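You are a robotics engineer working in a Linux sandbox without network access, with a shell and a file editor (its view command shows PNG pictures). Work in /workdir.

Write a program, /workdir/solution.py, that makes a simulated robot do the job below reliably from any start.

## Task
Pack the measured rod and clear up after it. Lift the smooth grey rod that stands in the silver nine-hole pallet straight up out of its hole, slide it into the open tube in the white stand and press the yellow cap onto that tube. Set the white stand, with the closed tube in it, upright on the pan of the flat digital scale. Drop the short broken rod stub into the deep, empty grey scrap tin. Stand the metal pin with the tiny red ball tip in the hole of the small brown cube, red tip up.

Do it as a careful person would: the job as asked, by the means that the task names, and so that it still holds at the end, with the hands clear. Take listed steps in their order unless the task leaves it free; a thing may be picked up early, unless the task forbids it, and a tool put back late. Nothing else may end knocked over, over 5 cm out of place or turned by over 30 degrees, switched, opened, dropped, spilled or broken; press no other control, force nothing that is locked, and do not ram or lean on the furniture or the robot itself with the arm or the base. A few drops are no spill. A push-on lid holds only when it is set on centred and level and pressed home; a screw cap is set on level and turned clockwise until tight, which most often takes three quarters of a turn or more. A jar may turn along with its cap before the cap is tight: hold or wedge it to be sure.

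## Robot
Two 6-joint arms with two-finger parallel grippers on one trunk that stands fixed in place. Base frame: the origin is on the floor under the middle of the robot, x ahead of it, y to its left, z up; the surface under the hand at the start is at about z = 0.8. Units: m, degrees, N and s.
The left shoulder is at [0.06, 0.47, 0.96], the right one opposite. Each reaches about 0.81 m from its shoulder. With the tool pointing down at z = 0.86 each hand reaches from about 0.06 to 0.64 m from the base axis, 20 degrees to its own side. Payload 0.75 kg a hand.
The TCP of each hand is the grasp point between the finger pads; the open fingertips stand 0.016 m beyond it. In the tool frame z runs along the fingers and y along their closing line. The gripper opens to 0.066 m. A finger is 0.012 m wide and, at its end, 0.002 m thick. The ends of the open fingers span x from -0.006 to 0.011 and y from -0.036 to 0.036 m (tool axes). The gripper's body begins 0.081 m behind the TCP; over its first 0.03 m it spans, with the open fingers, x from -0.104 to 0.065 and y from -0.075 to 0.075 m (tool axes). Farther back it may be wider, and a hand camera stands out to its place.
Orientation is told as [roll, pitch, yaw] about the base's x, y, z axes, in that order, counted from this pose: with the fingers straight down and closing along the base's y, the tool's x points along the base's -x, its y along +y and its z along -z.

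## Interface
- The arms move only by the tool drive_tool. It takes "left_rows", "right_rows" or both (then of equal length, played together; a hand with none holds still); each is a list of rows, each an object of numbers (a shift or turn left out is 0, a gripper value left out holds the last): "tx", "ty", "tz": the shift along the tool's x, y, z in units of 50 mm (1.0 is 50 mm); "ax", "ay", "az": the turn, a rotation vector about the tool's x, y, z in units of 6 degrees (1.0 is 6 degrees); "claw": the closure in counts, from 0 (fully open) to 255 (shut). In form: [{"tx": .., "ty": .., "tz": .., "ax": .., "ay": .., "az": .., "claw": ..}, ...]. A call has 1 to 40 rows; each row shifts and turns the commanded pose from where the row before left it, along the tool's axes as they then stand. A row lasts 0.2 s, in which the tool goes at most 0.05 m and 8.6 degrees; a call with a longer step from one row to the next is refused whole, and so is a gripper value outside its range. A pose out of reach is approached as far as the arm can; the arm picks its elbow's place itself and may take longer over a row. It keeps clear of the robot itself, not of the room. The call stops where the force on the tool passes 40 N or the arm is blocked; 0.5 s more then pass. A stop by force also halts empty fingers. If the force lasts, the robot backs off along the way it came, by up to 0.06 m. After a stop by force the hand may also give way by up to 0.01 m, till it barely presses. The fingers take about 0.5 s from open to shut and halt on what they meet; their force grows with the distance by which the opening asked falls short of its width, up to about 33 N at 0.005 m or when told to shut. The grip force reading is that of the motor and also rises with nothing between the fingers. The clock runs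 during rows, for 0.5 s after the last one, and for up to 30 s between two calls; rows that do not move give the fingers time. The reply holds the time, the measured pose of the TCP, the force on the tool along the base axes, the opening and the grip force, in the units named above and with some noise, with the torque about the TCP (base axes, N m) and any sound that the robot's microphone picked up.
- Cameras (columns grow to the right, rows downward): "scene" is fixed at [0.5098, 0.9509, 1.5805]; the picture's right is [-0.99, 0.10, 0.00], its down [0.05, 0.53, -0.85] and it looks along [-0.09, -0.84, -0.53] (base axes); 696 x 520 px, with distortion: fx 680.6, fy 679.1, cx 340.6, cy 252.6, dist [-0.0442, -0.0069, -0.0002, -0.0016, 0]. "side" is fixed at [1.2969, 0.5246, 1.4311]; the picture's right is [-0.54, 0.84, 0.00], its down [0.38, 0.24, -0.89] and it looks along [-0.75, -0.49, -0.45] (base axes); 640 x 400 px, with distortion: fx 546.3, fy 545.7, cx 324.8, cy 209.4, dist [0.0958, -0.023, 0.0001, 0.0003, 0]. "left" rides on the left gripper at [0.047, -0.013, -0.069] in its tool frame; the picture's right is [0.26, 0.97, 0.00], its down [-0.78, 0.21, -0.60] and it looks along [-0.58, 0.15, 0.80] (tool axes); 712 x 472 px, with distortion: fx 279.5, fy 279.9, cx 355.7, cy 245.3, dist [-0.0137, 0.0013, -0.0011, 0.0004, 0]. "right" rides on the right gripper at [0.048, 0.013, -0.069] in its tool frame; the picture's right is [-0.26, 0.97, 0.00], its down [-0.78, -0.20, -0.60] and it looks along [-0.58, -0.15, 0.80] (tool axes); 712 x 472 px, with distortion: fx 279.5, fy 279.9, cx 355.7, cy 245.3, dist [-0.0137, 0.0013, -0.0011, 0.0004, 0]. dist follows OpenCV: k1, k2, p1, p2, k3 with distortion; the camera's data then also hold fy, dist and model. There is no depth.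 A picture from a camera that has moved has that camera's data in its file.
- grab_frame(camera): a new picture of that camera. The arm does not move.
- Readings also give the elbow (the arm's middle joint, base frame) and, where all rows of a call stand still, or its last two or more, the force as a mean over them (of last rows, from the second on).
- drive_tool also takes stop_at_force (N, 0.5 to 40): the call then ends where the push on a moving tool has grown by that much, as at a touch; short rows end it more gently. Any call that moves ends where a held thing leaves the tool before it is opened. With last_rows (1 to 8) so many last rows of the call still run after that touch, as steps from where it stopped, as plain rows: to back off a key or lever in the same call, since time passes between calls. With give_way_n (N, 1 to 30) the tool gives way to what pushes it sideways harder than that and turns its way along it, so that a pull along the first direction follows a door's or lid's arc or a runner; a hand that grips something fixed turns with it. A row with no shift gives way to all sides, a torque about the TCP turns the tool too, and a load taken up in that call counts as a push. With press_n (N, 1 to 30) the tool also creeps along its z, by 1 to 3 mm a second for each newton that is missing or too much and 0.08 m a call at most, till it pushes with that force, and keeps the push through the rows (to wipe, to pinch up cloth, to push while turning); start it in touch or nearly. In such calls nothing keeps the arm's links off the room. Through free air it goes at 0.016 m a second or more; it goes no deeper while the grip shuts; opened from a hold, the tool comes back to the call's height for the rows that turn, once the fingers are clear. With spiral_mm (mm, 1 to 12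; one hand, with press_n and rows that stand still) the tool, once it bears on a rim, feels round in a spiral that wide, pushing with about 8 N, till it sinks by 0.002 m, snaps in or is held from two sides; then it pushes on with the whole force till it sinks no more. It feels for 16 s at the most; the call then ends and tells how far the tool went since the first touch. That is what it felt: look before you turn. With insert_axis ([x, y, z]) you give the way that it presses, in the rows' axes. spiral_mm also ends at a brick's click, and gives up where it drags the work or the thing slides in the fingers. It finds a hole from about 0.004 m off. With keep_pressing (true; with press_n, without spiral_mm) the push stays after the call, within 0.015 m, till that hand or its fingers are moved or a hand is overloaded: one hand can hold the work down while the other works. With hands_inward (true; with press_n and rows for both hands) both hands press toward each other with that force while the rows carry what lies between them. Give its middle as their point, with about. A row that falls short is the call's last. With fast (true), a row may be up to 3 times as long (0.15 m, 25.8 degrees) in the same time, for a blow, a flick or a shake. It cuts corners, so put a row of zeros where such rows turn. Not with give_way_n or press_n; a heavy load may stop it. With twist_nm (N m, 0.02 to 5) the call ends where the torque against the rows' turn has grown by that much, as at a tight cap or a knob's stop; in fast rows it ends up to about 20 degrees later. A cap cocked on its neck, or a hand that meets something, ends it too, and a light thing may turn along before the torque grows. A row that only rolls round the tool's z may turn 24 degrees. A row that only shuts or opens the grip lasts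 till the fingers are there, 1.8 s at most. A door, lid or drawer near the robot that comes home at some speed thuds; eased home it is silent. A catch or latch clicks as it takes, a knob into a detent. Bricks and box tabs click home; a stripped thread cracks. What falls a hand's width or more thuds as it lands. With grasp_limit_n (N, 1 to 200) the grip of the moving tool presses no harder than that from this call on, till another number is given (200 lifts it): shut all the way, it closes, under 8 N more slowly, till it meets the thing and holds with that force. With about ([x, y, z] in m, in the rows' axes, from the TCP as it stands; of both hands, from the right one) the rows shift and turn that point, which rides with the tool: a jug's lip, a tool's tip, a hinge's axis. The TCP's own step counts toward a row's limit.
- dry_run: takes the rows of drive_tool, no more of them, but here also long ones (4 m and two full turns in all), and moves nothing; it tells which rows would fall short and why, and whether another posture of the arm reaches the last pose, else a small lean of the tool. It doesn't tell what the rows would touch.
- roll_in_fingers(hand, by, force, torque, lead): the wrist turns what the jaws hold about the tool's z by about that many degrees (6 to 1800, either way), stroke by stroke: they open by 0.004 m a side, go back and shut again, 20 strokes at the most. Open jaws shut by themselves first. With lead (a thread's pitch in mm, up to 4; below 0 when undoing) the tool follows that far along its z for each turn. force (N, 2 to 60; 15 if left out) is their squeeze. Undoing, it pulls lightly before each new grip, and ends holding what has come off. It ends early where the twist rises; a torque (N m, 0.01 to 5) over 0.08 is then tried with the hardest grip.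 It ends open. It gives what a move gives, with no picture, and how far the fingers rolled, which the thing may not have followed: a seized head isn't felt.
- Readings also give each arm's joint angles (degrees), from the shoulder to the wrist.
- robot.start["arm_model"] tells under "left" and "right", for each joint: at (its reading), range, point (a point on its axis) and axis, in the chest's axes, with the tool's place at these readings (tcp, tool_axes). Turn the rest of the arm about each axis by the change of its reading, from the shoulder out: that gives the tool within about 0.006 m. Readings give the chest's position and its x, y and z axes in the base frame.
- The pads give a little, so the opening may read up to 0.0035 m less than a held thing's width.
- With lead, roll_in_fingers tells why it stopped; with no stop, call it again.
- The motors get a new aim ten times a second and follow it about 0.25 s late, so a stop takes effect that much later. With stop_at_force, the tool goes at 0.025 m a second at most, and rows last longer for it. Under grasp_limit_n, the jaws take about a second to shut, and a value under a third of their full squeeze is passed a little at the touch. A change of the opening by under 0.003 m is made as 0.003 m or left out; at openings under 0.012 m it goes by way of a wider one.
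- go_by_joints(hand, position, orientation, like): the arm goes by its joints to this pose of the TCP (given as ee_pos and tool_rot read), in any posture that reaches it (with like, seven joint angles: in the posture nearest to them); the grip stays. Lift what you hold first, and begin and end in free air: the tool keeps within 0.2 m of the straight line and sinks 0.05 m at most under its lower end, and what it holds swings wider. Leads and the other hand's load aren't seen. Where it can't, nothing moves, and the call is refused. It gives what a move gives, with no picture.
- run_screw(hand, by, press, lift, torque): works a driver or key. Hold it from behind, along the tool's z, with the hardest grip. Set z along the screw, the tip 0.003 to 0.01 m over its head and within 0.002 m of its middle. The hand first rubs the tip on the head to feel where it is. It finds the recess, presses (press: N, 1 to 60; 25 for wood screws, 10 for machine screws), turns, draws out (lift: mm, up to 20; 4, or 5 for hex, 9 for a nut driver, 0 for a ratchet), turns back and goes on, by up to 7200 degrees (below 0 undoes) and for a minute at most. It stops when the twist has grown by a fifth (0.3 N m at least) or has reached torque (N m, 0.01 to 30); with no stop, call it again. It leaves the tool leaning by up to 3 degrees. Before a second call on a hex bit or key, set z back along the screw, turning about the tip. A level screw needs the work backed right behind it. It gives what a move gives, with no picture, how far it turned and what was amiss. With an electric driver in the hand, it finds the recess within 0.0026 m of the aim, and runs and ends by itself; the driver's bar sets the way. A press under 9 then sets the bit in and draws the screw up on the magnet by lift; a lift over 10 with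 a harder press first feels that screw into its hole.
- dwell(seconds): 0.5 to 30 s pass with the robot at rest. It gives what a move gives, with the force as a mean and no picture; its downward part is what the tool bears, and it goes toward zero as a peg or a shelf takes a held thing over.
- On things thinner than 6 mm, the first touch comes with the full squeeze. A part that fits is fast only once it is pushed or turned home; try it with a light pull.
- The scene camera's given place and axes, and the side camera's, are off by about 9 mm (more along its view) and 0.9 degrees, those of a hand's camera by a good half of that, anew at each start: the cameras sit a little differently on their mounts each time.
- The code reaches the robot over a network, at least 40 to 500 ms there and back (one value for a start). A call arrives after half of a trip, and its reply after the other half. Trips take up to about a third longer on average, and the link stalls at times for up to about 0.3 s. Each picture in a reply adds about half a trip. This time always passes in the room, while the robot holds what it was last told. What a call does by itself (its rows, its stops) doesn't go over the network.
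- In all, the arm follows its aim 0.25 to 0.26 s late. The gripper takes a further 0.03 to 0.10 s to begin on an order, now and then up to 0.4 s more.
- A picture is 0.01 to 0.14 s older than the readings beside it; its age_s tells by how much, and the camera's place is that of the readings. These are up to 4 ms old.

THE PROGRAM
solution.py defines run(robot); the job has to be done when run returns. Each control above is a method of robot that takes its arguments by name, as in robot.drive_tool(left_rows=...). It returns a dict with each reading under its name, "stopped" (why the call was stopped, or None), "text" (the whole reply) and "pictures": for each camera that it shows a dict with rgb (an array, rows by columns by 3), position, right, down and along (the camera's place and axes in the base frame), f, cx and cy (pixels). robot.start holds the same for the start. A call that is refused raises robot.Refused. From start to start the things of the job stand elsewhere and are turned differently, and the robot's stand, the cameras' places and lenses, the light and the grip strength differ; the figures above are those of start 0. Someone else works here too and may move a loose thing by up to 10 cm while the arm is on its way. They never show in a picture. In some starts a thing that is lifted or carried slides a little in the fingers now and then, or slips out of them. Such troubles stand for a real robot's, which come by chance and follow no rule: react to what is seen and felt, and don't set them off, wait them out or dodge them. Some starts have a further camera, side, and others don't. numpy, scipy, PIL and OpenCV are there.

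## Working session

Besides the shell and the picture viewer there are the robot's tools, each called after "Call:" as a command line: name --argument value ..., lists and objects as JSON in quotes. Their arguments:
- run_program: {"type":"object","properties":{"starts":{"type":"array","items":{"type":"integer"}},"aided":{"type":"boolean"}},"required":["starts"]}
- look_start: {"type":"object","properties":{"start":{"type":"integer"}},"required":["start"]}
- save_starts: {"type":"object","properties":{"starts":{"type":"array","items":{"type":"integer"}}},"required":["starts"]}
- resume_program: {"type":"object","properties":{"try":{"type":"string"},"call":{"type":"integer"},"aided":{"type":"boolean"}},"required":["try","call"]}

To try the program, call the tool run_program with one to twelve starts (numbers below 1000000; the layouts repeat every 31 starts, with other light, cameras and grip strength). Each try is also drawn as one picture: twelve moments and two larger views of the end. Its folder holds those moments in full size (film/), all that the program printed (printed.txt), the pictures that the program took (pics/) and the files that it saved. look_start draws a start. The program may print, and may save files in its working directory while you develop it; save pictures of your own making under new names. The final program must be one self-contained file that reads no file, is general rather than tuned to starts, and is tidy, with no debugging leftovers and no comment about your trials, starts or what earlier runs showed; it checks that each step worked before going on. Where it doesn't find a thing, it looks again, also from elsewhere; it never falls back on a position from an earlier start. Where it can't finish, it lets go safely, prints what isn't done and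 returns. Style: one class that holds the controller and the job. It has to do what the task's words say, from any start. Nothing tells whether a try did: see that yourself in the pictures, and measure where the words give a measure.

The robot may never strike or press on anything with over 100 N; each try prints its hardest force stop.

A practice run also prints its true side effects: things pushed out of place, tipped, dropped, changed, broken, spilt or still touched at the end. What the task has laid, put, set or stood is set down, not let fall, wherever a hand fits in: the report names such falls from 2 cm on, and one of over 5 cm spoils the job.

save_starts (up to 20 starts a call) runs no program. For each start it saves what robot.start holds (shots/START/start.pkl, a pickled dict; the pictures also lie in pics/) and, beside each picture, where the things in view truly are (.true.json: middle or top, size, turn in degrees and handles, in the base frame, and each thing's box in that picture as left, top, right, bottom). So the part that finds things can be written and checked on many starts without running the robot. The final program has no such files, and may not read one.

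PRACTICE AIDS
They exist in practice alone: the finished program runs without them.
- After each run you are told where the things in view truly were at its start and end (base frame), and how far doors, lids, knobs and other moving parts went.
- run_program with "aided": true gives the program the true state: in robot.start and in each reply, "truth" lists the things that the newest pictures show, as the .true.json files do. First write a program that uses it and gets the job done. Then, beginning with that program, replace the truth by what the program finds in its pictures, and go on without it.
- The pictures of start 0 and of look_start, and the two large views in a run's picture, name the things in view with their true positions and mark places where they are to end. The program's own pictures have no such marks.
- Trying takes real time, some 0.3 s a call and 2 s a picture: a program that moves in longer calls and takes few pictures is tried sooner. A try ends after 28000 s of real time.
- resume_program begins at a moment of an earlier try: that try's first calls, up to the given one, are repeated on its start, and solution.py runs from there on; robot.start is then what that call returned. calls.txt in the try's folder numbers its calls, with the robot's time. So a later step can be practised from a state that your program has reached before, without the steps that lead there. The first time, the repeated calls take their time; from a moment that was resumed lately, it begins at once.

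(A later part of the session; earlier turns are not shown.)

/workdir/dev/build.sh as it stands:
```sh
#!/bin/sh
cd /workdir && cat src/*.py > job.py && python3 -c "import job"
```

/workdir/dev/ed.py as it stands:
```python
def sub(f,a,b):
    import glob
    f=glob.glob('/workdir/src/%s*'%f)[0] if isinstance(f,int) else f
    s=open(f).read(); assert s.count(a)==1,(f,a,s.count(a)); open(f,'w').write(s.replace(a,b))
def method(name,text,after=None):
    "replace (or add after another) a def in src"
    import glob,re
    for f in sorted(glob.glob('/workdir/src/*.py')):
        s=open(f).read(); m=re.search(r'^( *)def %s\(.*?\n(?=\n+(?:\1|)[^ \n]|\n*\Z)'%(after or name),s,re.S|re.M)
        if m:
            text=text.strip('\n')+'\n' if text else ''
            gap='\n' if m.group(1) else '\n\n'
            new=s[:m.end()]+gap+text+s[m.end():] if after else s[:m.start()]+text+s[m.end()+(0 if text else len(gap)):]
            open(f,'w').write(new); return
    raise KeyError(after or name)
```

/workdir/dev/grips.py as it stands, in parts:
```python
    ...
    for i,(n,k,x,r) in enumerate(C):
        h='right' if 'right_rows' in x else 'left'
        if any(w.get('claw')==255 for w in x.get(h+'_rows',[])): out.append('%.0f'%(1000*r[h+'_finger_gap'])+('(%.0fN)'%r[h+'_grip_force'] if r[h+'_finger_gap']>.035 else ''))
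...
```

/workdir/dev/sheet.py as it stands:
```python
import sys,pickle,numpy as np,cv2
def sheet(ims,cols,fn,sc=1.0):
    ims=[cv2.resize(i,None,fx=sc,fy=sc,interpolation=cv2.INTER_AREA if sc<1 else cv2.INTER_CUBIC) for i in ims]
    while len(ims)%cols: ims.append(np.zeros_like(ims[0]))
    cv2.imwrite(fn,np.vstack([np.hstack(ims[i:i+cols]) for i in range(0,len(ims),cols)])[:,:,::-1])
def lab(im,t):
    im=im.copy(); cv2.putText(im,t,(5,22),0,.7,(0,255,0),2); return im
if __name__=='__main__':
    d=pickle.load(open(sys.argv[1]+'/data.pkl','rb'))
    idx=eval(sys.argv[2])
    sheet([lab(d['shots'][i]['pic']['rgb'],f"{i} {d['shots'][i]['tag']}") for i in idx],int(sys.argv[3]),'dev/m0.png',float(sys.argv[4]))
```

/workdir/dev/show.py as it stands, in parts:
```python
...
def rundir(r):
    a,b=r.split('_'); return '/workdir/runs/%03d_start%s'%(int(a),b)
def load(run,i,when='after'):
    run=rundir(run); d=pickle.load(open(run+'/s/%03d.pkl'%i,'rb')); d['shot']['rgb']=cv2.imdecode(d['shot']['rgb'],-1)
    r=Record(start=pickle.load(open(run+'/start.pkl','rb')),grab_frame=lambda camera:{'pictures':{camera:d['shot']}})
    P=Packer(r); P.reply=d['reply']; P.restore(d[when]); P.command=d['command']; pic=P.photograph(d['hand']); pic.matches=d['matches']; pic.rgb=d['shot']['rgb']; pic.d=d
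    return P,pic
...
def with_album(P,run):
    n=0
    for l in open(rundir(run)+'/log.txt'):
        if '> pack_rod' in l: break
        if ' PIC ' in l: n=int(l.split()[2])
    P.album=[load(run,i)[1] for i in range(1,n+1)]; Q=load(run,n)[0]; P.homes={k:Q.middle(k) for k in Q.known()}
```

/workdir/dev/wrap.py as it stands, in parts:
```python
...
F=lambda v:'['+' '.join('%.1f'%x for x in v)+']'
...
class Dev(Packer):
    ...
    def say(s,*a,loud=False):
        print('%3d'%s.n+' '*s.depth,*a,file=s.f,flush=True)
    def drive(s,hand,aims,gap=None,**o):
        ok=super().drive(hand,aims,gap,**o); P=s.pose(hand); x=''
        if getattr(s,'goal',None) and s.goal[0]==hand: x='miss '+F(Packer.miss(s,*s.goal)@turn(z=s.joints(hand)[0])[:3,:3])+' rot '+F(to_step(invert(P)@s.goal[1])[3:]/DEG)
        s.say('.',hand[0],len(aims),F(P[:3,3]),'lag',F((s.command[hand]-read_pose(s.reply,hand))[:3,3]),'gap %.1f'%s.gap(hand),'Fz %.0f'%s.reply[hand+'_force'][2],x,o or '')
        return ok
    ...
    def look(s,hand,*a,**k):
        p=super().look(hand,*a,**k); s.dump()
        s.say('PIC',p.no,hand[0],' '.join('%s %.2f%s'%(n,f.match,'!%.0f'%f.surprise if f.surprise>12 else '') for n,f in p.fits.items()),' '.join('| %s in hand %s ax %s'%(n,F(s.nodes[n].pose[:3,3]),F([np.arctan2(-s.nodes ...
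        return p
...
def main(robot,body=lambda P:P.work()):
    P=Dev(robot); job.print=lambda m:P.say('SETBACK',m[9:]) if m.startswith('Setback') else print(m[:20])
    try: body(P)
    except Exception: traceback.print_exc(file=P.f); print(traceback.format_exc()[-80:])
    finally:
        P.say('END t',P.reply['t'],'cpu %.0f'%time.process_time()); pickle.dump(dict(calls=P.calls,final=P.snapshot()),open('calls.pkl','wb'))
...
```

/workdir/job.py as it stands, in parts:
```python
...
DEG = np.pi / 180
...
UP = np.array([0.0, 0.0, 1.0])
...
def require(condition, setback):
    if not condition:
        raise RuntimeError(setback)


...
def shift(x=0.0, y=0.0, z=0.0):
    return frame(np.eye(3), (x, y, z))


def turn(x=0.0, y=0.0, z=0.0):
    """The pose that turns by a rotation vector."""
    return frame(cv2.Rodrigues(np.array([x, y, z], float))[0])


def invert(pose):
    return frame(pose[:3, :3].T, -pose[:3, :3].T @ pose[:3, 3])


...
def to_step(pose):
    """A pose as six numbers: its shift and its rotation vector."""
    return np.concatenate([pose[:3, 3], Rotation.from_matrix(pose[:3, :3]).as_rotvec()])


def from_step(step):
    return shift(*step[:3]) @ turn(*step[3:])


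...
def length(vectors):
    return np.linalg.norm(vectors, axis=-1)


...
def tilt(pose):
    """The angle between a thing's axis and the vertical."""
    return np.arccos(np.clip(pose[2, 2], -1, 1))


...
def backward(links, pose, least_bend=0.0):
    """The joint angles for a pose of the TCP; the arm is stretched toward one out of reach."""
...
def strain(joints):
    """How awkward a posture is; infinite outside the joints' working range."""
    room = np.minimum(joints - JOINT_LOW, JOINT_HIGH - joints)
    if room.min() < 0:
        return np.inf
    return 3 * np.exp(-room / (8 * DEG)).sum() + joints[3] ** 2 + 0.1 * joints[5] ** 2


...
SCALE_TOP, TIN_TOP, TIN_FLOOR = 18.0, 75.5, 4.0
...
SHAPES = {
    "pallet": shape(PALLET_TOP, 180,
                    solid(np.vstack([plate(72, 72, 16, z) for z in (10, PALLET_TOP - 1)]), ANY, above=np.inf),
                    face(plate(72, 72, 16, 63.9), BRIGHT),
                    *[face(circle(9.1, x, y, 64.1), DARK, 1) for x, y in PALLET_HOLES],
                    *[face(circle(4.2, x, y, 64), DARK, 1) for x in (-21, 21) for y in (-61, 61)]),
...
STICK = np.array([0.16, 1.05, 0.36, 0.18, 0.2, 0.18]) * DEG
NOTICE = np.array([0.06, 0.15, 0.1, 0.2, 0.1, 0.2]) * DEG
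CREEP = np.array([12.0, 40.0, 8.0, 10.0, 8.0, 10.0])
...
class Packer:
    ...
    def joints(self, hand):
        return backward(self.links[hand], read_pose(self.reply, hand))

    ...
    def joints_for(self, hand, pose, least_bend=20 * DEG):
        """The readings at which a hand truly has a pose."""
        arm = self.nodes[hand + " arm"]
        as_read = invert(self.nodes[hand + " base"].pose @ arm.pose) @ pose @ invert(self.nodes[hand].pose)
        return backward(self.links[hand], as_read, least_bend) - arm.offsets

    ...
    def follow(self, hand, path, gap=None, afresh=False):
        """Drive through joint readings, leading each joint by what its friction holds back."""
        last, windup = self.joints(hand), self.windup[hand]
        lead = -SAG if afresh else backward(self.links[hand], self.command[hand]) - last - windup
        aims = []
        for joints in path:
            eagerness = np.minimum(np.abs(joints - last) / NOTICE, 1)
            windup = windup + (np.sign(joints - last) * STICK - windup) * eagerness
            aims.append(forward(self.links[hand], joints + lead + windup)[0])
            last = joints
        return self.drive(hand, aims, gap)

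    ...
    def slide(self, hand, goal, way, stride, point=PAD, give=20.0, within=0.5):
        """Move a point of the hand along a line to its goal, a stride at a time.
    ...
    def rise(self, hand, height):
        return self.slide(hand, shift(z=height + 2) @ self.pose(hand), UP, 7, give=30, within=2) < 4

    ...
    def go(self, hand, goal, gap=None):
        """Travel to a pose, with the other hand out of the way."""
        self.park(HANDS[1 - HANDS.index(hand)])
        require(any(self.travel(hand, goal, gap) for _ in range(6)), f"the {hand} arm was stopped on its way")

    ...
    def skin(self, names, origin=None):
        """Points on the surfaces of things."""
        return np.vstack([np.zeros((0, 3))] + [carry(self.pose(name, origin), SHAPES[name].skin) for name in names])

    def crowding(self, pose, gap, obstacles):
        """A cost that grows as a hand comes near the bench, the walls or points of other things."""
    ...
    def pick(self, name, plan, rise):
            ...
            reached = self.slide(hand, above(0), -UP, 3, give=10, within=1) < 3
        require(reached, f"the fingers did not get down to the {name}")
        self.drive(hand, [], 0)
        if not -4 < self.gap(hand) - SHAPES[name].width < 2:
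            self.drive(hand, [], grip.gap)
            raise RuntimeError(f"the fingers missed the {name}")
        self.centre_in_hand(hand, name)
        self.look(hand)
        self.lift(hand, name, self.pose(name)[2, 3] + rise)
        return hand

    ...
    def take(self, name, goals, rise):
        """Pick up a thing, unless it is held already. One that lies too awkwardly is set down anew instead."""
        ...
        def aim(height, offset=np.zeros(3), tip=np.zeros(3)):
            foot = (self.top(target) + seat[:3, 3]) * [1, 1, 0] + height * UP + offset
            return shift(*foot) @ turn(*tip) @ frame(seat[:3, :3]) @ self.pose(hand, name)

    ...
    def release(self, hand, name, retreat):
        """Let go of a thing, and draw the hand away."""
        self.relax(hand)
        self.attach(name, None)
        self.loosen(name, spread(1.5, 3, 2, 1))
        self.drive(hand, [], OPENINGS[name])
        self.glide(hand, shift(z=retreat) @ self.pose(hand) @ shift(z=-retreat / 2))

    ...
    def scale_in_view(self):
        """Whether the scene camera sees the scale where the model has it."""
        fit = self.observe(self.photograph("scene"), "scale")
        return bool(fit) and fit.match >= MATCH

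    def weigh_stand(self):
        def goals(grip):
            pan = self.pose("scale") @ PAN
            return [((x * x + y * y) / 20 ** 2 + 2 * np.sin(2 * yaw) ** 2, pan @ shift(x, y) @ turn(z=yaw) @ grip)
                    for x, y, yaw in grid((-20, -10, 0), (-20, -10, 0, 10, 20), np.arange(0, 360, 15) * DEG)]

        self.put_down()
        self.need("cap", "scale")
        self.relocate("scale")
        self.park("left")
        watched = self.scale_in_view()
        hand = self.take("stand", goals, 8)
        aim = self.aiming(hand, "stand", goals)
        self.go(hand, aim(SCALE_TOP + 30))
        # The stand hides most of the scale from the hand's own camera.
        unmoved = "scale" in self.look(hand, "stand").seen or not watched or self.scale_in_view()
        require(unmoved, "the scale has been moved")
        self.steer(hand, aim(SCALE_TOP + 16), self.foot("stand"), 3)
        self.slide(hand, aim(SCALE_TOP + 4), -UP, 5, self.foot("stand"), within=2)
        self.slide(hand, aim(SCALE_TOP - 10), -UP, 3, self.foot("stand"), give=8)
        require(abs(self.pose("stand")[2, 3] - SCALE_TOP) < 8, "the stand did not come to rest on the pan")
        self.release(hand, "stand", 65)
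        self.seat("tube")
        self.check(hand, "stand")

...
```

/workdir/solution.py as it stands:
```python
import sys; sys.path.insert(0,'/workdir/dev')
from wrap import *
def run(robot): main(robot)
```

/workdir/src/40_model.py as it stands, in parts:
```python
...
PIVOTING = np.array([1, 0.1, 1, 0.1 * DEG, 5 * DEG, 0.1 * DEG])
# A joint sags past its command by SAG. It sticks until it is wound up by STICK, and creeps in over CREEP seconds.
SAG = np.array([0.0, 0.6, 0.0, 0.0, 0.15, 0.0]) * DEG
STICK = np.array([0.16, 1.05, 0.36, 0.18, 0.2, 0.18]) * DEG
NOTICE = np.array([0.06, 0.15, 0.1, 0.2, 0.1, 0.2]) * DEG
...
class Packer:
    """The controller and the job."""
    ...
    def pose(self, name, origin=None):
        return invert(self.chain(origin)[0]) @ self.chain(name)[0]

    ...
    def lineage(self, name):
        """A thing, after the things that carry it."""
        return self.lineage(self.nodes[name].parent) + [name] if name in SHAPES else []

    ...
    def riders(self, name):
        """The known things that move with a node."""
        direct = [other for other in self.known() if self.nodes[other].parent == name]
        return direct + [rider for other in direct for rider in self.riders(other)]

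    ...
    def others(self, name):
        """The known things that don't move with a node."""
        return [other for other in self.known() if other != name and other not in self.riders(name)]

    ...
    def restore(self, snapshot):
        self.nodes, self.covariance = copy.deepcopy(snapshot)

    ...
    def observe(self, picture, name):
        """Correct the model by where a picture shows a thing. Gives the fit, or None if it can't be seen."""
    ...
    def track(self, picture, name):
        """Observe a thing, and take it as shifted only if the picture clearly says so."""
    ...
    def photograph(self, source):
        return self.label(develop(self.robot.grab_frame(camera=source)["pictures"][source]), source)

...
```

View /workdir/runs/033_start100/film.png

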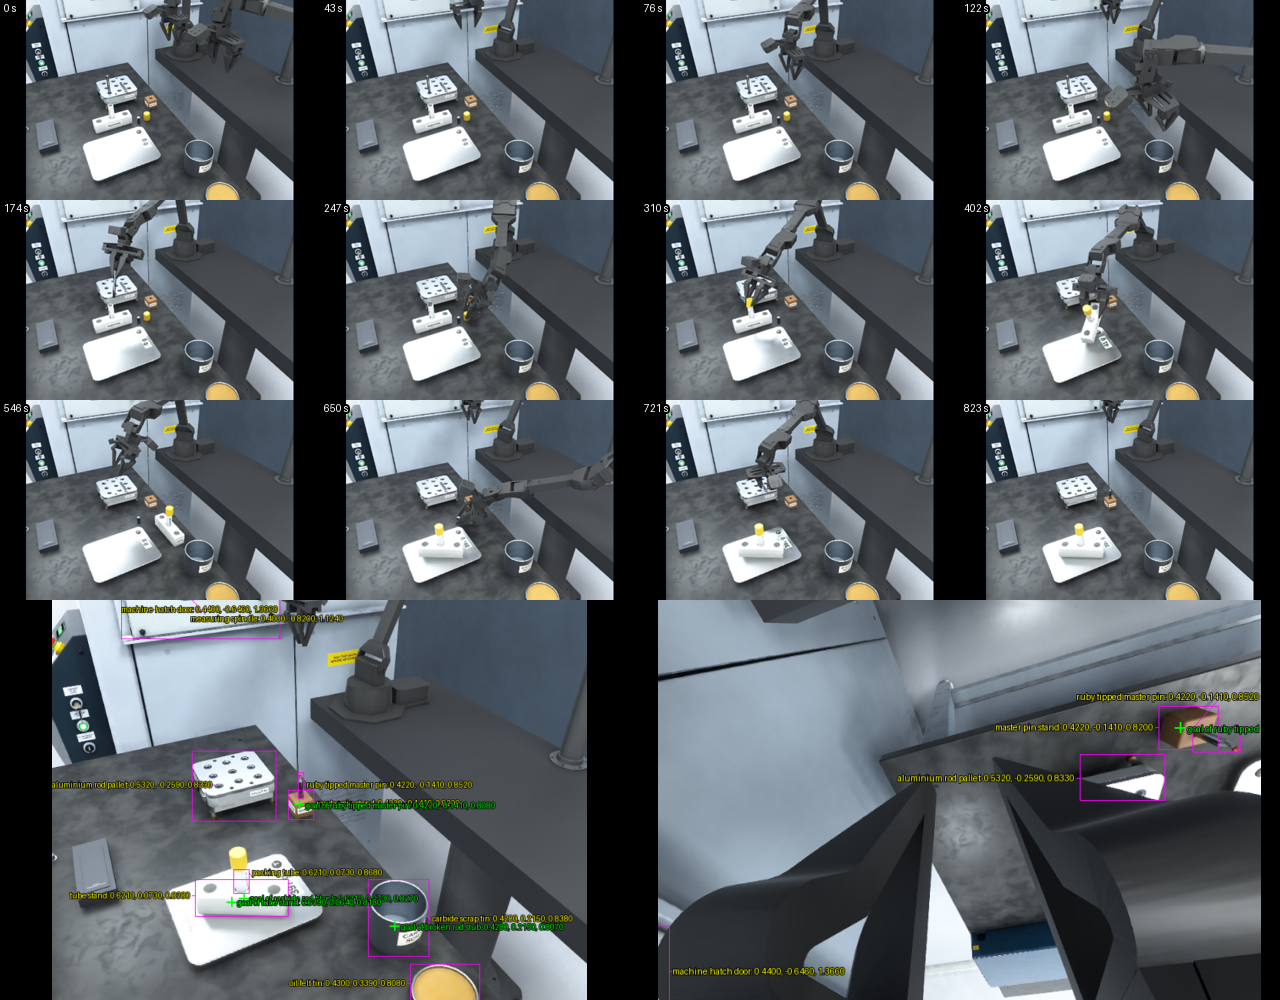

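```bash
cd /workdir/dev; W=170 ./lg 33_100 158 163 | grep -v "^ *[0-9]* *[<]"; W=170 ./lg 33_100 178 208 | grep -v "STOPPED" | cut -c1-170; cat > t9.py <<'E'
from show import *
C=pickle.load(open(rundir('33_100')+'/calls.pkl','rb'))['calls']; last=None
for n,k,a,x in C:
    if 183<=n<=190: print(n,x['right_force'],x['right_joint angles'],x['stopped'])
    for t in x.get('truth') or []:
        if 'tare' in t['name']:
            v=(tuple(np.round(np.array(t['centre'])*1000)),)
            if v!=last: print(n,x['t'],t['centre'],{k:t[k] for k in t if k not in('name','centre','box','size')})
            last=v
E
./py t9.py | cut -c1-250
```

```text
158 PIC 39 r scale 1.00 stand 0.95 tube 0.93 cap 1.00 
158 > weigh_stand
158 > relocate scale
158 > confirm scale
159 . r 26 [288.8 -428.5 272.6] lag [-2.7 -2.0 1.6] gap 47.7 Fz 4 
160 . l 22 [577.0 134.5 127.0] lag [-1.7 1.0 -9.2] gap 66.1 Fz 6 
161 PIC 40 l stand 1.00 cube 0.75 cap 0.86 stub 0.90 scale 0.95 
162 . l 22 [288.9 432.0 271.3] lag [-1.9 -1.4 3.0] gap 66.1 Fz 2 
162 > scale_in_view
163 > plan stand
163 JOINTS plan stand r 21.4 h g60 rel50 roll0 1s
163 > pick stand 8
178 . r 4 [576.6 -90.8 39.0] lag [3.1 3.8 24.7] gap 39.8 Fz -8 miss [2.8 1.0 9.5] rot [-0.6 -1.0 -0.2] 
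179 . r 4 [576.0 -91.5 39.7] lag [4.4 6.0 31.1] gap 39.8 Fz -11 miss [3.8 1.0 8.9] rot [-1.0 -1.3 0.3] 
180 . r 4 [577.4 -89.6 44.8] lag [4.2 6.1 33.0] gap 39.8 Fz -11 miss [1.5 0.7 3.7] rot [-1.1 -1.3 0.5] 
181 . r 2 [578.0 -88.7 47.4] lag [3.9 6.1 33.4] gap 39.8 Fz -12 miss [0.5 0.5 1.1] rot [-1.1 -1.3 0.3] 
181 < slide 1.1 
182 PIC 45 r cap 0.86 tube 0.93 stand 0.82 | stand in hand [13.0 -0.2 44.1] ax [49.1 -0.2]
182 < pick right 
182 JOINTS pick stand [ 46 49 68 -58 42 83]
183 . r 30 [599.6 22.0 75.0] lag [1.6 -1.2 4.3] gap 39.8 Fz -0 
184 PIC 46 r cap 0.71 tube 0.96 stand 0.98 | stand in hand [12.9 -0.2 44.1] ax [49.1 -0.1]
184 > scale_in_view
185 < scale_in_view False 
185 SETBACK the scale has been moved.
185 > weigh_stand
186 . r 32 [592.5 18.6 63.2] lag [0.0 0.0 0.0] gap 39.8 Fz -4 
187 . r 32 [588.4 15.2 66.5] lag [0.0 0.0 0.0] gap 39.8 Fz -3 
188 . r 32 [585.4 12.5 68.6] lag [0.0 0.0 0.0] gap 39.8 Fz -3 
189 . r 32 [579.3 9.3 71.4] lag [0.0 0.0 0.0] gap 39.8 Fz -1 
190 . r 31 [574.3 4.9 74.3] lag [0.0 0.0 0.0] gap 39.8 Fz -4 
191 . r 31 [571.0 1.8 76.4] lag [0.0 0.0 0.0] gap 39.8 Fz 1 
191 SETBACK the right arm was stopped on its way.
191 > weigh_stand
192 . r 31 [565.2 -1.7 80.1] lag [0.0 0.0 0.0] gap 39.8 Fz -5 
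193 . r 31 [559.8 -3.9 81.2] lag [0.0 0.0 0.0] gap 39.8 Fz -4 
194 . r 31 [553.7 -7.8 84.3] lag [0.0 0.0 0.0] gap 39.8 Fz -4 
195 . r 30 [548.5 -11.4 87.2] lag [0.0 0.0 0.0] gap 39.8 Fz -6 
196 . r 33 [543.5 -15.4 89.3] lag [0.0 0.0 0.0] gap 39.8 Fz -6 
197 . r 33 [538.2 -20.8 91.8] lag [0.0 0.0 0.0] gap 39.8 Fz -6 
197 SETBACK the right arm was stopped on its way.
198 . r 33 [534.1 -25.1 94.0] lag [0.0 0.0 0.0] gap 39.8 Fz -6 
199 . r 34 [529.0 -29.0 96.1] lag [0.0 0.0 0.0] gap 39.8 Fz -5 
200 . r 34 [523.0 -32.3 102.0] lag [0.0 0.0 0.0] gap 39.8 Fz -7 
201 . r 34 [517.1 -34.7 104.4] lag [0.0 0.0 0.0] gap 39.8 Fz -8 
202 . r 33 [511.5 -37.1 102.6] lag [0.0 0.0 0.0] gap 39.8 Fz -5 
203 NOTE heard click
203 . r 35 [504.8 -41.2 107.2] lag [0.0 0.0 0.0] gap 39.8 Fz -0 
203 SETBACK the right arm was stopped on its way.
203 > weigh_stand
204 NOTE heard click
204 . r 33 [424.9 9.7 67.8] lag [-0.6 0.7 -4.9] gap 39.8 Fz 2 
204 > steer right
205 . r 1 [422.4 12.6 55.3] lag [-1.0 5.3 0.1] gap 39.8 Fz 2 miss [1.2 -0.5 1.3] rot [0.0 -0.3 0.0] 
205 > slide right 5
206 . r 1 [421.7 13.0 50.1] lag [-0.6 3.4 -1.6] gap 39.8 Fz 2 miss [1.4 -1.2 -5.5] rot [0.2 -0.4 0.1] 
207 . r 3 [421.2 12.7 42.9] lag [0.9 3.6 1.1] gap 39.8 Fz 2 miss [2.0 -1.4 1.7] rot [0.5 -0.5 0.0] 
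207 < slide -1.7 
207 > slide right 2
208 . r 1 [421.6 13.4 42.7] lag [0.3 2.6 -1.5] gap 39.8 Fz 2 miss [1.2 -1.7 -18.1] rot [0.4 -0.2 0.2] 
1 3.8 [0.534, 0.004, 0.819] {'handles': [[0.534, 0.004, 0.821]], 'moves': 'slides', 'axis': [0.0, 0.0, -1.0], 'now': -0.0, 'shut_open': [0.0, 0.002]}
183 [-10.3, -7.4, -0.2] [41.6, 59.0, 0.0, 41.6, 4.8, 32.4, -8.0] None
183 379.7 [0.537, 0.005, 0.819] {'handles': [[0.537, 0.005, 0.821]], 'moves': 'slides', 'axis': [0.0, 0.0, -1.0], 'now': -0.0, 'shut_open': [0.0, 0.002]}
186 [-14.4, -12.5, -4.5] [41.5, 58.9, 0.0, 42.6, 6.2, 34.1, -10.1] stopped in row 6 (right hand): the force on the tool passed its limit at 40 N (the readings are from after the stop); the commanded pose is now the measured one
187 [-25.4, -22.5, -3.3] [41.5, 58.3, 0.0, 42.3, 6.0, 37.2, -10.0] stopped in row 5 (right hand): the force on the tool passed its limit at 40 N (the readings are from after the stop); the commanded pose is now the measured one
188 [-14.8, -12.2, -2.7] [41.5, 58.2, 0.0, 41.0, 5.1, 40.4, -9.2] stopped in row 5 (right hand): the force on the tool passed its limit at 40 N (the readings are from after the stop); the commanded pose is now the measured one
189 [-17.8, -13.6, -1.2] [41.6, 57.3, 0.0, 41.5, 5.6, 42.8, -9.9] stopped in row 6 (right hand): the force on the tool passed its limit at 40 N (the readings are from after the stop); the commanded pose is now the measured one
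190 [-20.8, -18.9, -4.5] [41.6, 56.5, 0.0, 41.8, 5.2, 45.3, -9.6] stopped in row 6 (right hand): the force on the tool passed its limit at 40 N (the readings are from after the stop); the commanded pose is now the measured one
```

```bash
cd /workdir/dev; cat > t9.py <<'E'
from show import *
import re
for d in sorted(glob.glob('/workdir/runs/033_*')+glob.glob('/workdir/runs/028_start[56][79]')):
    run='%d_%s'%(int(d.split('/')[-1][:3]),d.split('start')[1])
    for l in open(d+'/log.txt'):
        if 'stand in hand' in l:
            q=int(l.split()[2]); D=pickle.load(open(d+'/s/%03d.pkl'%q,'rb')); P,_=load(run,q); h=D['hand']
            print(run,q,h[0],(P.joints(h)/DEG).round(),((backward(P.links[h],D['command'][h])-P.joints(h))/DEG).round(1),'foot z %.0f tilt %.1f'%(P.pose('stand')[2,3],tilt(P.pose('stand'))/DEG))
P,_=load('33_100',45); D=pickle.load(open(rundir('33_100')+'/s/045.pkl','rb')); c=D['command']['right']
for n,k,a,x in pickle.load(open(rundir('33_100')+'/calls.pkl','rb'))['calls']:
    if n==183:
        print(c[:3,3].round())
        for r in a['right_rows']:
            c=c@from_step(np.array([r[k] for k in 'tx ty tz ax ay az'.split()])*np.repeat([50,6*DEG],3)); print(c[:3,3].round(),(backward(P.links['right'],c)/DEG).round(1))
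E
./py t9.py | cut -c1-250
```

```text
28_59 38 r [ 28.  26. 108. -50.  20.  70.] [ 0.2  0.3  0.   0.5  0.  -0.4] foot z 0 tilt 0.4
28_59 39 r [ 41.  41.  72. -33.  44.  59.] [ 0.1 -0.3 -1.1  0.4  0.2 -0.5] foot z 35 tilt 1.1
28_69 45 r [ 46.  49.  70. -62.  40.  88.] [-0.2  0.2  0.1 -0.3 -0.2 -0.1] foot z 0 tilt 0.1
28_69 46 r [42. 58. 45.  5. 30. -8.] [-0.3 -0.7  0.3  0.8 -0.7 -0.9] foot z 31 tilt 4.0
33_100 44 r [ 46.  49.  70. -62.  39.  88.] [-0.1  0.6  0.3 -0.3 -0.3  0.4] foot z 0 tilt 0.1
33_100 45 r [ 46.  49.  68. -58.  42.  83.] [ 0.1 -2.7 -0.5  0.1  0.  -0.6] foot z 9 tilt 0.9
33_100 46 r [42. 59. 42.  5. 32. -8.] [-0.3 -0.7  1.1  0.9 -1.2 -1.1] foot z 36 tilt 1.3
33_100 53 l [-40.  36.  87. -39.  42.  76.] [-0.1  0.1  0.   0.2 -0.3  0. ] foot z -1 tilt 0.6
33_100 54 l [-40.  36.  86. -36.  45.  73.] [ 0.  -2.8 -0.8  0.5  0.4 -0.5] foot z 9 tilt 1.2
33_100 65 l [-40.  36.  87. -39.  39.  73.] [ 0.3  1.  -0.4  0.1 -0.1 -0.1] foot z -1 tilt 0.3
33_100 66 l [-40.  35.  86. -36.  42.  70.] [ 0.4 -1.9 -1.5  0.3  0.3 -0.6] foot z 9 tilt 0.9
33_100 67 l [-38.  48.  55.  10.  44. -17.] [ 0.6  1.  -1.2  0.1 -0.   0.2] foot z 43 tilt 2.4
33_65 46 r [ 56.  41.  86. -63.  41.  98.] [-0.   0.5  0.1 -0.5 -0.3  0.3] foot z 1 tilt 0.3
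33_65 47 r [ 56.  40.  84. -59.  42.  93.] [-0.4 -2.7 -0.2 -0.6 -0.4 -0. ] foot z 11 tilt 1.5
33_65 48 r [ 47.  50.  59.  15.  28. -24.] [-0.2 -0.5  0.9  0.4 -1.1 -0.8] foot z 38 tilt 1.2
33_66 41 r [ 39.  30. 101. -47.  27.  78.] [-0.   0.3  0.2 -0.1 -0.3  0.2] foot z 1 tilt 0.5
33_66 42 r [ 39.  29. 100. -43.  29.  74.] [ 0.1 -2.6 -1.   0.4  0.4 -0.8] foot z 9 tilt 1.1
33_66 43 r [ 45.  43.  67. -24.  41.  45.] [ 0.2 -1.9  0.3 -0.7 -0.8  0.4] foot z 36 tilt 1.4
33_67 41 r [ 37.  34.  93. -39.  32.  72.] [ 0.   0.9 -0.2  0.3 -0.1 -0.3] foot z 0 tilt 0.2
33_67 42 r [ 37.  33.  91. -35.  35.  67.] [ 0.  -2.2 -1.1  0.  -0.  -0.3] foot z 9 tilt 1.5
33_67 43 r [40. 45. 62. -7. 41. 18.] [-0.2  0.2 -1.   0.7 -0.3 -0.6] foot z 39 tilt 1.1
33_68 41 r [ 30.  28. 105. -50.  23.  71.] [-0.1 -0.   0.4  1.4 -0.3 -1.6] foot z 1 tilt 0.5
33_68 42 r [ 30.  27. 104. -43.  25.  64.] [-0.2 -2.8 -0.3  0.1 -0.4 -0.5] foot z 8 tilt 1.4
33_68 43 r [ 42.  42.  69. -33.  46.  59.] [-0.  -0.8  0.1 -0.1 -0.6  0.4] foot z 39 tilt 1.1
33_70 41 r [ 38.  34.  93. -41.  31.  73.] [-0.1  0.3  0.6  0.2 -0.3 -0.1] foot z 0 tilt 0.2
33_70 42 r [ 38.  34.  91. -36.  35.  67.] [-0.1 -3.1 -0.1 -0.4 -0.4  0.2] foot z 9 tilt 1.7
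33_70 43 r [ 44.  48.  57. -21.  47.  42.] [-0.1 -0.7  0.4 -0.  -0.8 -0. ] foot z 38 tilt 1.1
33_71 46 r [ 50.  46.  76. -57.  39.  88.] [ 0.1 -0.1  1.1 -0.9 -0.1  0.8] foot z 0 tilt 0.3
33_71 47 r [ 50.  45.  74. -53.  41.  82.] [-0.1 -3.3  0.  -0.8  0.2  0.3] foot z 9 tilt 1.7
33_71 48 r [46. 53. 52. -2. 29.  1.] [-0.2 -0.4  0.4 -0.4 -0.7  0.2] foot z 37 tilt 1.1
33_72 41 r [ 40.  35.  91. -45.  32.  73.] [-0.   0.3 -0.1  0.9 -0.  -0.6] foot z 0 tilt 0.3
33_72 42 r [ 40.  34.  90. -41.  35.  68.] [ 0.  -2.9 -0.9  0.5  0.2 -0.3] foot z 9 tilt 1.5
33_72 43 r [ 43.  47.  61. -13.  40.  19.] [ 0.2 -0.7 -0.6 -0.1 -0.1  0.3] foot z 34 tilt 1.3
33_73 43 r [ 47.  42.  81. -48.  39.  85.] [-0.5  0.8  0.  -0.4 -0.5 -0. ] foot z 1 tilt 0.3
33_73 44 r [ 47.  42.  79. -45.  41.  80.] [-0.3 -2.6 -0.3 -0.6 -0.3 -0.1] foot z 7 tilt 4.7
33_73 45 r [44. 52. 53.  3. 32.  1.] [-0.6 -0.3  0.7  0.7 -1.2 -1.1] foot z 39 tilt 1.0
33_74 41 r [ 37.  33.  95. -43.  33.  69.] [-0.   0.2  0.3  0.   0.1  0. ] foot z -0 tilt 0.4
33_74 42 r [ 37.  32.  93. -39.  36.  64.] [ 0.  -2.7 -0.5 -0.3  0.2  0.2] foot z 9 tilt 1.0
33_74 43 r [ 44.  47.  60. -23.  48.  38.] [-0.1 -2.1  0.6 -0.3 -0.7  0.3] foot z 37 tilt 1.1
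33_75 42 r [ 31.  29. 102. -45.  26.  70.] [ 0.   0.2  0.3 -1.1 -0.7  1.2] foot z 1 tilt 0.6
33_75 43 r [ 31.  28. 101. -41.  28.  67.] [ 0.  -2.6 -0.4  0.2 -0.4 -0.3] foot z 10 tilt 1.3
33_75 44 r [ 40.  42.  69. -22.  42.  41.] [ 0.1 -0.6 -0.3  0.3 -0.4 -0.2] foot z 36 tilt 1.4
33_76 43 r [ 38.  33.  96. -49.  29.  77.] [-0.2  0.1  0.7 -0.5 -0.6  0.3] foot z 1 tilt 0.4
33_76 44 r [ 38.  32.  95. -45.  32.  72.] [-0.3 -3.  -0.1 -0.4 -0.5  0.2] foot z 10 tilt 1.4
33_76 45 r [ 46.  45.  63. -28.  44.  47.] [-0.4 -2.2  0.5 -0.1 -0.9 -0.1] foot z 36 tilt 1.5
[582. -85.  81.]
[580. -87.  92.] [ 46.4  44.6  67.4 -54.9  43.5  79.2]
[579. -88. 115.] [ 46.4  42.5  66.5 -52.4  45.3  75.7]
[579. -88. 115.] [ 46.4  42.5  66.5 -52.4  45.3  75.7]
[581. -84. 114.] [ 46.   42.5  66.8 -51.8  43.1  73.8]
[582. -78. 109.] [ 45.9  43.1  66.6 -51.1  41.2  71.6]
[582. -72.  98.] [ 45.8  44.2  66.3 -50.1  39.2  69. ]
[583. -66.  92.] [ 45.6  44.9  66.  -48.7  37.2  66. ]
[584. -59.  92.] [ 45.4  45.2  65.5 -46.9  35.2  62.5]
[585. -52.  92.] [ 45.1  45.5  64.8 -44.6  33.3  58.3]
[586. -45.  92.] [ 44.9  46.   63.9 -41.6  31.4  53.6]
[587. -37.  92.] [ 44.5  46.6  62.8 -37.9  29.8  48. ]
[589. -30.  91.] [ 44.2  47.4  61.4 -33.5  28.4  41.8]
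[590. -22.  91.] [ 43.8  48.3  59.7 -28.4  27.3  34.7]
[592. -14.  91.] [ 43.4  49.3  57.7 -22.6  26.7  27.2]
[594.  -7.  91.] [ 43.   50.5  55.3 -16.5  26.7  19.3]
[594.  -4.  90.] [ 42.8  51.2  54.  -13.4  27.3  15.3]
[595.  -0.  90.] [ 42.6  52.   52.6 -10.3  27.6  11.4]
[596.   3.  90.] [42.4 52.8 51.  -7.3 28.1  7.7]
[597.   7.  90.] [42.2 53.6 49.5 -4.4 28.6  4. ]
[598.   9.  90.] [42.1 54.1 48.5 -3.1 29.1  2.3]
[598.  10.  90.] [42.  54.5 47.6 -1.8 29.5  0.6]
[599.  12.  90.] [41.9 55.  46.7 -0.5 29.9 -1.1]
[599.  14.  90.] [41.8 55.5 45.8  0.9 30.3 -2.8]
[600.  15.  90.] [41.7 55.9 44.9  1.8 30.8 -3.9]
[600.  16.  90.] [41.6 56.3 44.1  2.7 31.2 -5.1]
[601.  18.  90.] [41.5 56.8 43.2  3.6 31.7 -6.3]
[601.  19.  90.] [41.5 57.2 42.4  4.5 32.1 -7.5]
[602.  20.  90.] [41.4 57.7 41.5  5.4 32.6 -8.6]
[602.  20.  90.] [41.4 57.7 41.5  5.4 32.6 -8.6]
[601.  19.  77.] [41.4 58.2 42.7  5.5 31.2 -8.8]
[601.  19.  77.] [41.4 58.2 42.7  5.5 31.2 -8.8]
```

```bash
cd /workdir/dev; cat > t9.py <<'E'
from show import *
for d in sorted(glob.glob('/workdir/runs/033_*')+glob.glob('/workdir/runs/02[48]_*')):
    out=[];first_=None;lastn=0
    for n,k,a,x in pickle.load(open(d+'/calls.pkl','rb'))['calls']:
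        for t in x.get('truth') or []:
            if 'pan' in t['name']:
                c=np.array(t['top'] if 'centre' not in t else t['centre'])*1000
                if first_ is not None and length(c-first_)>1.5: out.append('%d-%d %s'%(lastn,n,(c-first_).round()))
                first_=c; lastn=n
    if out: print(d[-11:],out)
E
./py t9.py | cut -c1-250; W=150 ./lg 33_100 164 178 | grep -v "[<>]"; ./py show.py "33_100:43,44,45,46" 2 1
```

```text
33_start100 ['181-183 [1. 5. 0.]']
164 . r 28 [577.5 -90.4 71.3] lag [-0.3 0.8 -8.4] gap 59.8 Fz 5 
165 PIC 42 r scale 1.00 cap 0.92 tube 0.90 stand 0.98 
166 . r 1 [578.6 -89.2 58.0] lag [-0.1 5.0 -3.0] gap 59.8 Fz 4 miss [0.0 0.5 2.1] rot [0.2 -0.4 0.2] 
167 . r 1 [578.4 -87.8 53.2] lag [-1.4 2.0 -5.8] gap 59.8 Fz 5 miss [-0.8 -0.6 -4.8] rot [0.2 -0.3 0.1] 
168 . r 2 [578.0 -88.0 49.7] lag [-1.1 1.7 -6.1] gap 59.8 Fz 5 miss [-0.4 -0.8 -1.3] rot [0.1 -0.4 0.4] 
169 PIC 43 r cap 0.83 tube 0.90 stand 0.88 
170 . r 1 [578.3 -87.9 46.5] lag [-1.3 1.5 -6.2] gap 59.8 Fz 5 miss [-0.7 -0.6 -7.2] rot [-0.0 -0.3 0.3] 
171 . r 2 [578.2 -87.8 43.1] lag [-1.4 0.9 -5.8] gap 59.8 Fz 5 miss [-0.8 -0.7 -3.8] rot [0.1 -0.3 0.3] 
172 . r 2 [578.2 -87.0 42.4] lag [-1.4 -0.5 -8.1] gap 59.8 Fz 6 miss [-1.4 -1.3 -3.1] rot [0.3 -0.1 0.3] 
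173 . r 2 [578.3 -87.0 40.5] lag [-1.4 -1.6 -8.7] gap 59.8 Fz 6 miss [-1.4 -1.3 -1.2] rot [0.4 -0.1 0.4] 
174 . r 1 [577.7 -87.8 38.7] lag [-0.9 -1.8 -7.8] gap 59.8 Fz 6 miss [-0.4 -1.2 0.6] rot [0.3 -0.1 0.4] 
175 . r 0 [577.8 -88.1 38.5] lag [-1.1 -1.5 -7.6] gap 39.8 Fz 7 
176 PIC 44 r stand 0.78 cap 0.81!16 tube 0.91 | stand in hand [13.6 -0.3 43.6] ax [49.9 -0.0]
177 . r 1 [577.2 -88.9 38.7] lag [2.2 1.5 18.0] gap 39.8 Fz -8 miss [1.0 0.1 9.8] rot [-0.0 -0.6 0.1] 
178 . r 4 [576.6 -90.8 39.0] lag [3.1 3.8 24.7] gap 39.8 Fz -8 miss [2.8 1.0 9.5] rot [-0.6 -1.0 -0.2] 
```

View /workdir/dev/m0.png

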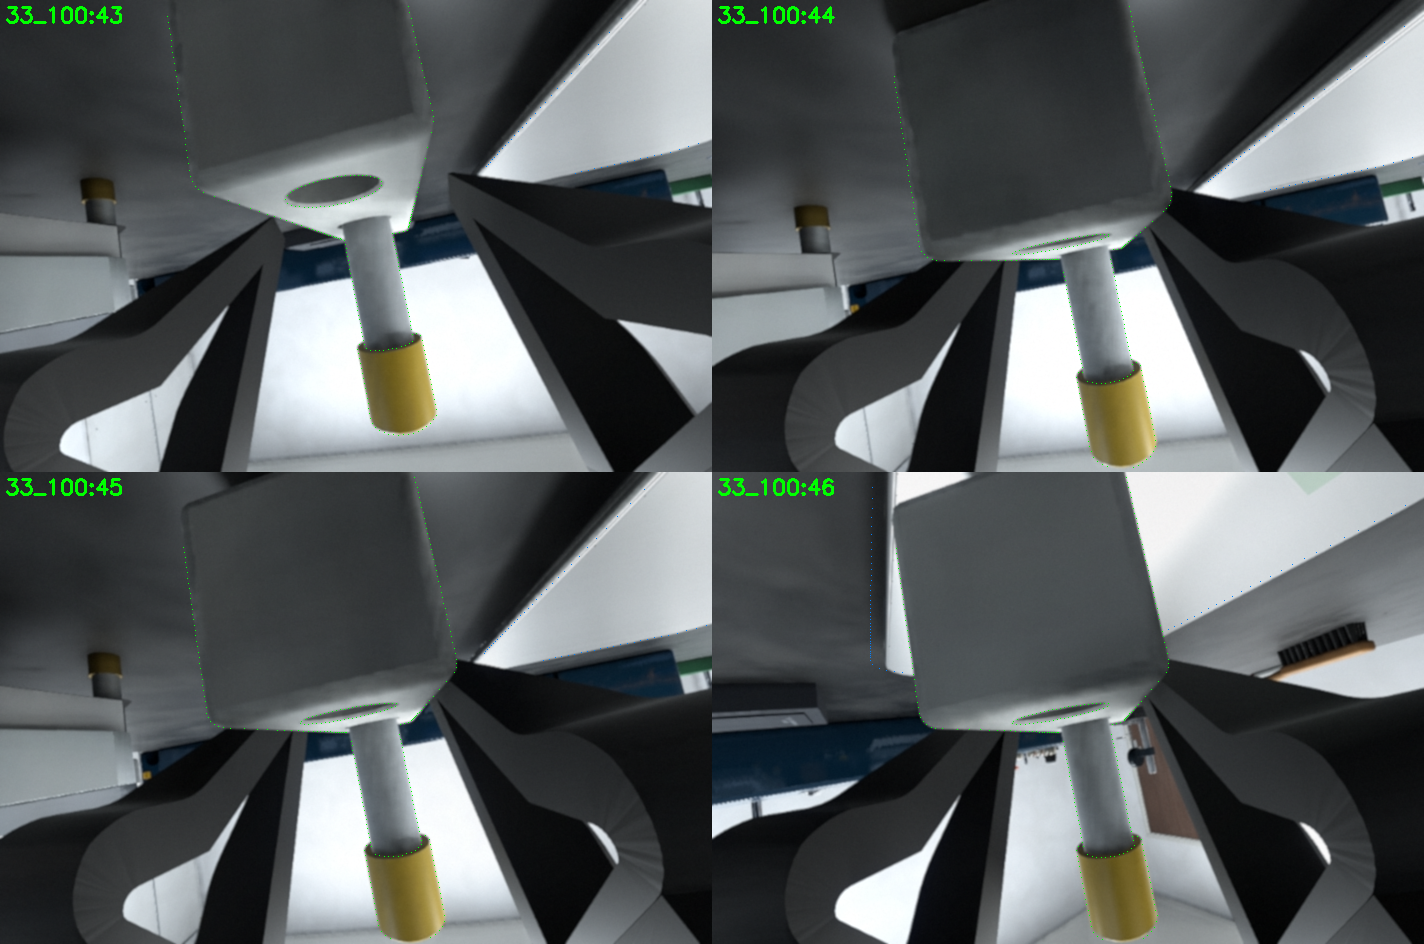

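```bash
cd /workdir/dev; cat > t9.py <<'E'
from ed import *
sub(40,'''# A joint sags past its command by SAG. It sticks until it is wound up by STICK, and creeps in over CREEP seconds.
SAG = np.array([0.0, 0.6, 0.0, 0.0, 0.15, 0.0]) * DEG
''','''# A joint sags past its command by SAG, and by LOAD_SAG more under the stand. It sticks until it is wound up by STICK,
# which it is for steps from NOTICE on, and creeps in over CREEP seconds.
SAG = np.array([0.0, 0.6, 0.0, 0.0, 0.15, 0.0]) * DEG
LOAD_SAG = np.array([0.0, 1.1, 0.3, 0.0, 0.6, 0.0]) * DEG
''')
sub(50,'''        lead = -SAG if afresh else backward(self.links[hand], self.command[hand]) - last - windup
''','''        if afresh:
            lead = -SAG - LOAD_SAG * ("stand" in self.riders(hand))
        else:
            lead = backward(self.links[hand], self.command[hand]) - last - windup
''')
sub(60,'fit = self.observe(self.photograph("scene"), "scale")','fit = self.track(self.photograph("scene"), "scale")')
sub(60,'"""Whether the scene camera sees the scale where the model has it."""','"""Whether the scene camera sees the scale about where the model has it."""')
sub(60,'hand = self.take("stand", goals, 8)','hand = self.take("stand", goals, SCALE_TOP)')
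sub(60,'self.go(hand, aim(SCALE_TOP + 30))','self.go(hand, aim(SCALE_TOP + 18))')
E
./py t9.py; ./build.sh; cat > t9.py <<'E'
from show import *
for run in ('33_100','33_65','33_66','33_71','33_73','33_75'):
  for f in sorted(glob.glob(rundir(run)+'/s/*.pkl')):
    D=pickle.load(open(f,'rb'))
    if D['hand']=='scene':
        P,pic=load(run,int(f[-7:-4])); P.restore(D['before']); a=P.pose('scale'); fit=P.track(pic,'scale'); print(run,f[-7:-4],fit and round(fit.match,2),fit and round(fit.shown,2),(to_step(invert(a)@P.pose('scale'))/[1,1,1,DEG,DEG,DEG]).round(1))
E
./py t9.py; W=170 ./lg 33_100 237 262 | grep -v "^ *[0-9]* *[<.]"
```

```text
33_100 041 1.0 1.0 [ 0. -0. -0. -0.  0. -0.]
33_100 047 1.0 0.89 [0.7 4.6 0.  0.  0.  2.1]
33_100 050 1.0 1.0 [-0.1 -0.   0.   0.  -0.   0. ]
33_100 062 1.0 1.0 [-0. -0.  0.  0. -0. -0.]
33_100 068 1.0 0.5 [-0. -0.  0. -0.  0. -0.]
33_65 043 0.95 0.99 [ 0. -0. -0. -0.  0. -0.]
33_65 049 0.94 0.88 [ 0. -0. -0. -0.  0. -0.]
33_66 038 1.0 1.0 [-0.  0. -0. -0. -0.  0.]
33_66 044 1.0 0.62 [ 0. -0. -0. -0.  0. -0.]
33_71 043 1.0 1.0 [ 0. -0. -0.  0.  0. -0.]
33_71 049 1.0 0.67 [-0. -0. -0. -0.  0. -0.]
33_73 040 1.0 1.0 [-0.  0. -0. -0. -0.  0.]
33_73 046 1.0 0.83 [-0.  0.  0.  0. -0.  0.]
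33_75 039 1.0 0.98 [ 0. -0.  0.  0.  0. -0.]
33_75 045 1.0 0.6 [-0. -0. -0. -0.  0. -0.]
237 PIC 54 l pallet 0.25 cap 0.87 tube 0.84 pin 0.59 stand 0.90 | stand in hand [4.9 0.8 41.9] ax [33.5 -0.9]
237 JOINTS pick stand [-40 36 86 -36 45 73]
238 STOPPED stopped in row 5 (left hand): the held thing left the tool; the commanded pose is now the measured one
239 SETBACK the stand slipped out of the fingers.
239 > weigh_stand
239 > search stand
241 PIC 55 l scale 1.00 tin 0.78 stub 0.95 
245 PIC 56 r pallet 1.00 scale 0.99 tin 0.86 pin 0.82 stub 0.93 
248 PIC 57 l scale 1.00 tin 0.86 stub 0.93 
251 PIC 58 r pallet 0.92 scale 1.00 cube 0.97 pin 0.73 stub 0.87 
251 > find stand
254 PIC 59 l scale 0.99 cube 0.95 tin 0.89 cap 0.97 stub 0.95 stand 1.00 
256 PIC 60 l scale 0.99 tin 0.72 cap 0.80 stand 1.00 
256 > relocate scale
256 > confirm scale
258 PIC 61 l cube 0.79 stub 0.97 scale 1.00 
259 > scale_in_view
260 > plan stand
260 JOINTS plan stand l 12.3 h g60 rel35 roll-0 1s
260 > pick stand 8
262 PIC 63 l pallet 0.48 scale 0.83 cube 0.87 cap 1.00 tube 0.92 stub 0.96 stand 0.97 
262 > steer left
```

```bash
cd /workdir/dev; cat > t9.py <<'E'
from ed import *
method('lift','''
    def lift(self, hand, name, rise):
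        """Raise a thing that has just been gripped. If it slides down in the fingers, put it back for a new grip."""
        level = self.pose(name)[2, 3]
        require(self.rise(hand, rise), f"the {name} did not come up")
        self.look(hand, name)
        gain = self.pose(name)[2, 3] - level
        if gain < rise - 7:
            self.slide(hand, shift(z=-gain) @ self.pose(hand), -UP, 3, give=8, within=1)
            self.release(hand, name, 40)
            raise RuntimeError(f"the {name} slid down in the fingers")
''')
sub(60,'self.lift(hand, name, self.pose(name)[2, 3] + rise)','self.lift(hand, name, rise)')
E
./py t9.py; ./build.sh; ./fk 7 | tail -2 | cut -c1-300
cat > exp_move.py <<'E'
import sys; sys.path[:0]=['/workdir/dev']
from wrap import *
def run(robot):
    rng=np.random.default_rng(int(robot.start['right_ee_pos'][0]*1e4)); todo=['rod','tube','cap','stub','cube']; slid=['rod','stand']
    def approach(s,hand,name,pose,gap=None):
        if name in todo:
            todo.remove(name); c=s.lineage(name)[0]; T=KDTree(s.skin(s.others(c))[:,:2]); p0=s.nodes[c].pose
            for _ in range(300):
                a=rng.uniform(0,6.28); r=rng.uniform(35,95); s.nodes[c].pose=shift(r*np.cos(a),r*np.sin(a))@p0@turn(z=rng.uniform(-.3,.3)*(name!='rod'))
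                if T.query(s.skin([c])[:,:2])[0].min()>12 and strain(s.joints_for(hand,pose()))<6 and s.crowding(pose(),40,s.skin([o for o in s.others(c) if o not in s.riders(hand)]))<4: break
            else: s.nodes[c].pose=p0
            s.say('DROP displaced',c,F((s.nodes[c].pose-p0)[:3,3]))
        return Packer.approach(s,hand,name,pose,gap)
    def lift(s,hand,name,rise):
        if name in slid:
            slid.remove(name); d=rng.uniform(9,17)
            def fake(h,height):
                del s.rise; s.say('DROP slide',name,round(d)); s.drive(h,[],SHAPES[name].width+5); s.rise(h,d-2); s.drive(h,[],0); return s.rise(h,height-d)
            s.rise=fake
        return Packer.lift(s,hand,name,rise)
    Dev.approach=approach; Dev.lift=lift
    main(robot)
E
cp exp_move.py ../solution.py
```

```text
7: plan rod r 5.6 h84 g34 rel35 roll0 1s [25 22 86 5 37 -7] [ 33 42 49 8 55 -15] plan cap r 7.5 h18 g48 rel35 roll0 0s [ 55 45 72 -40 57 91] [36 45 56 -5 45 8] plan stand r 20.9 h g60 rel50 roll0 1s [ 46 46 71 -59 40 85] tilt 3.3 release stand [41 46 54 5 30 -7] plan stub l 9.3 h18 g30 rel50 roll0 1
```

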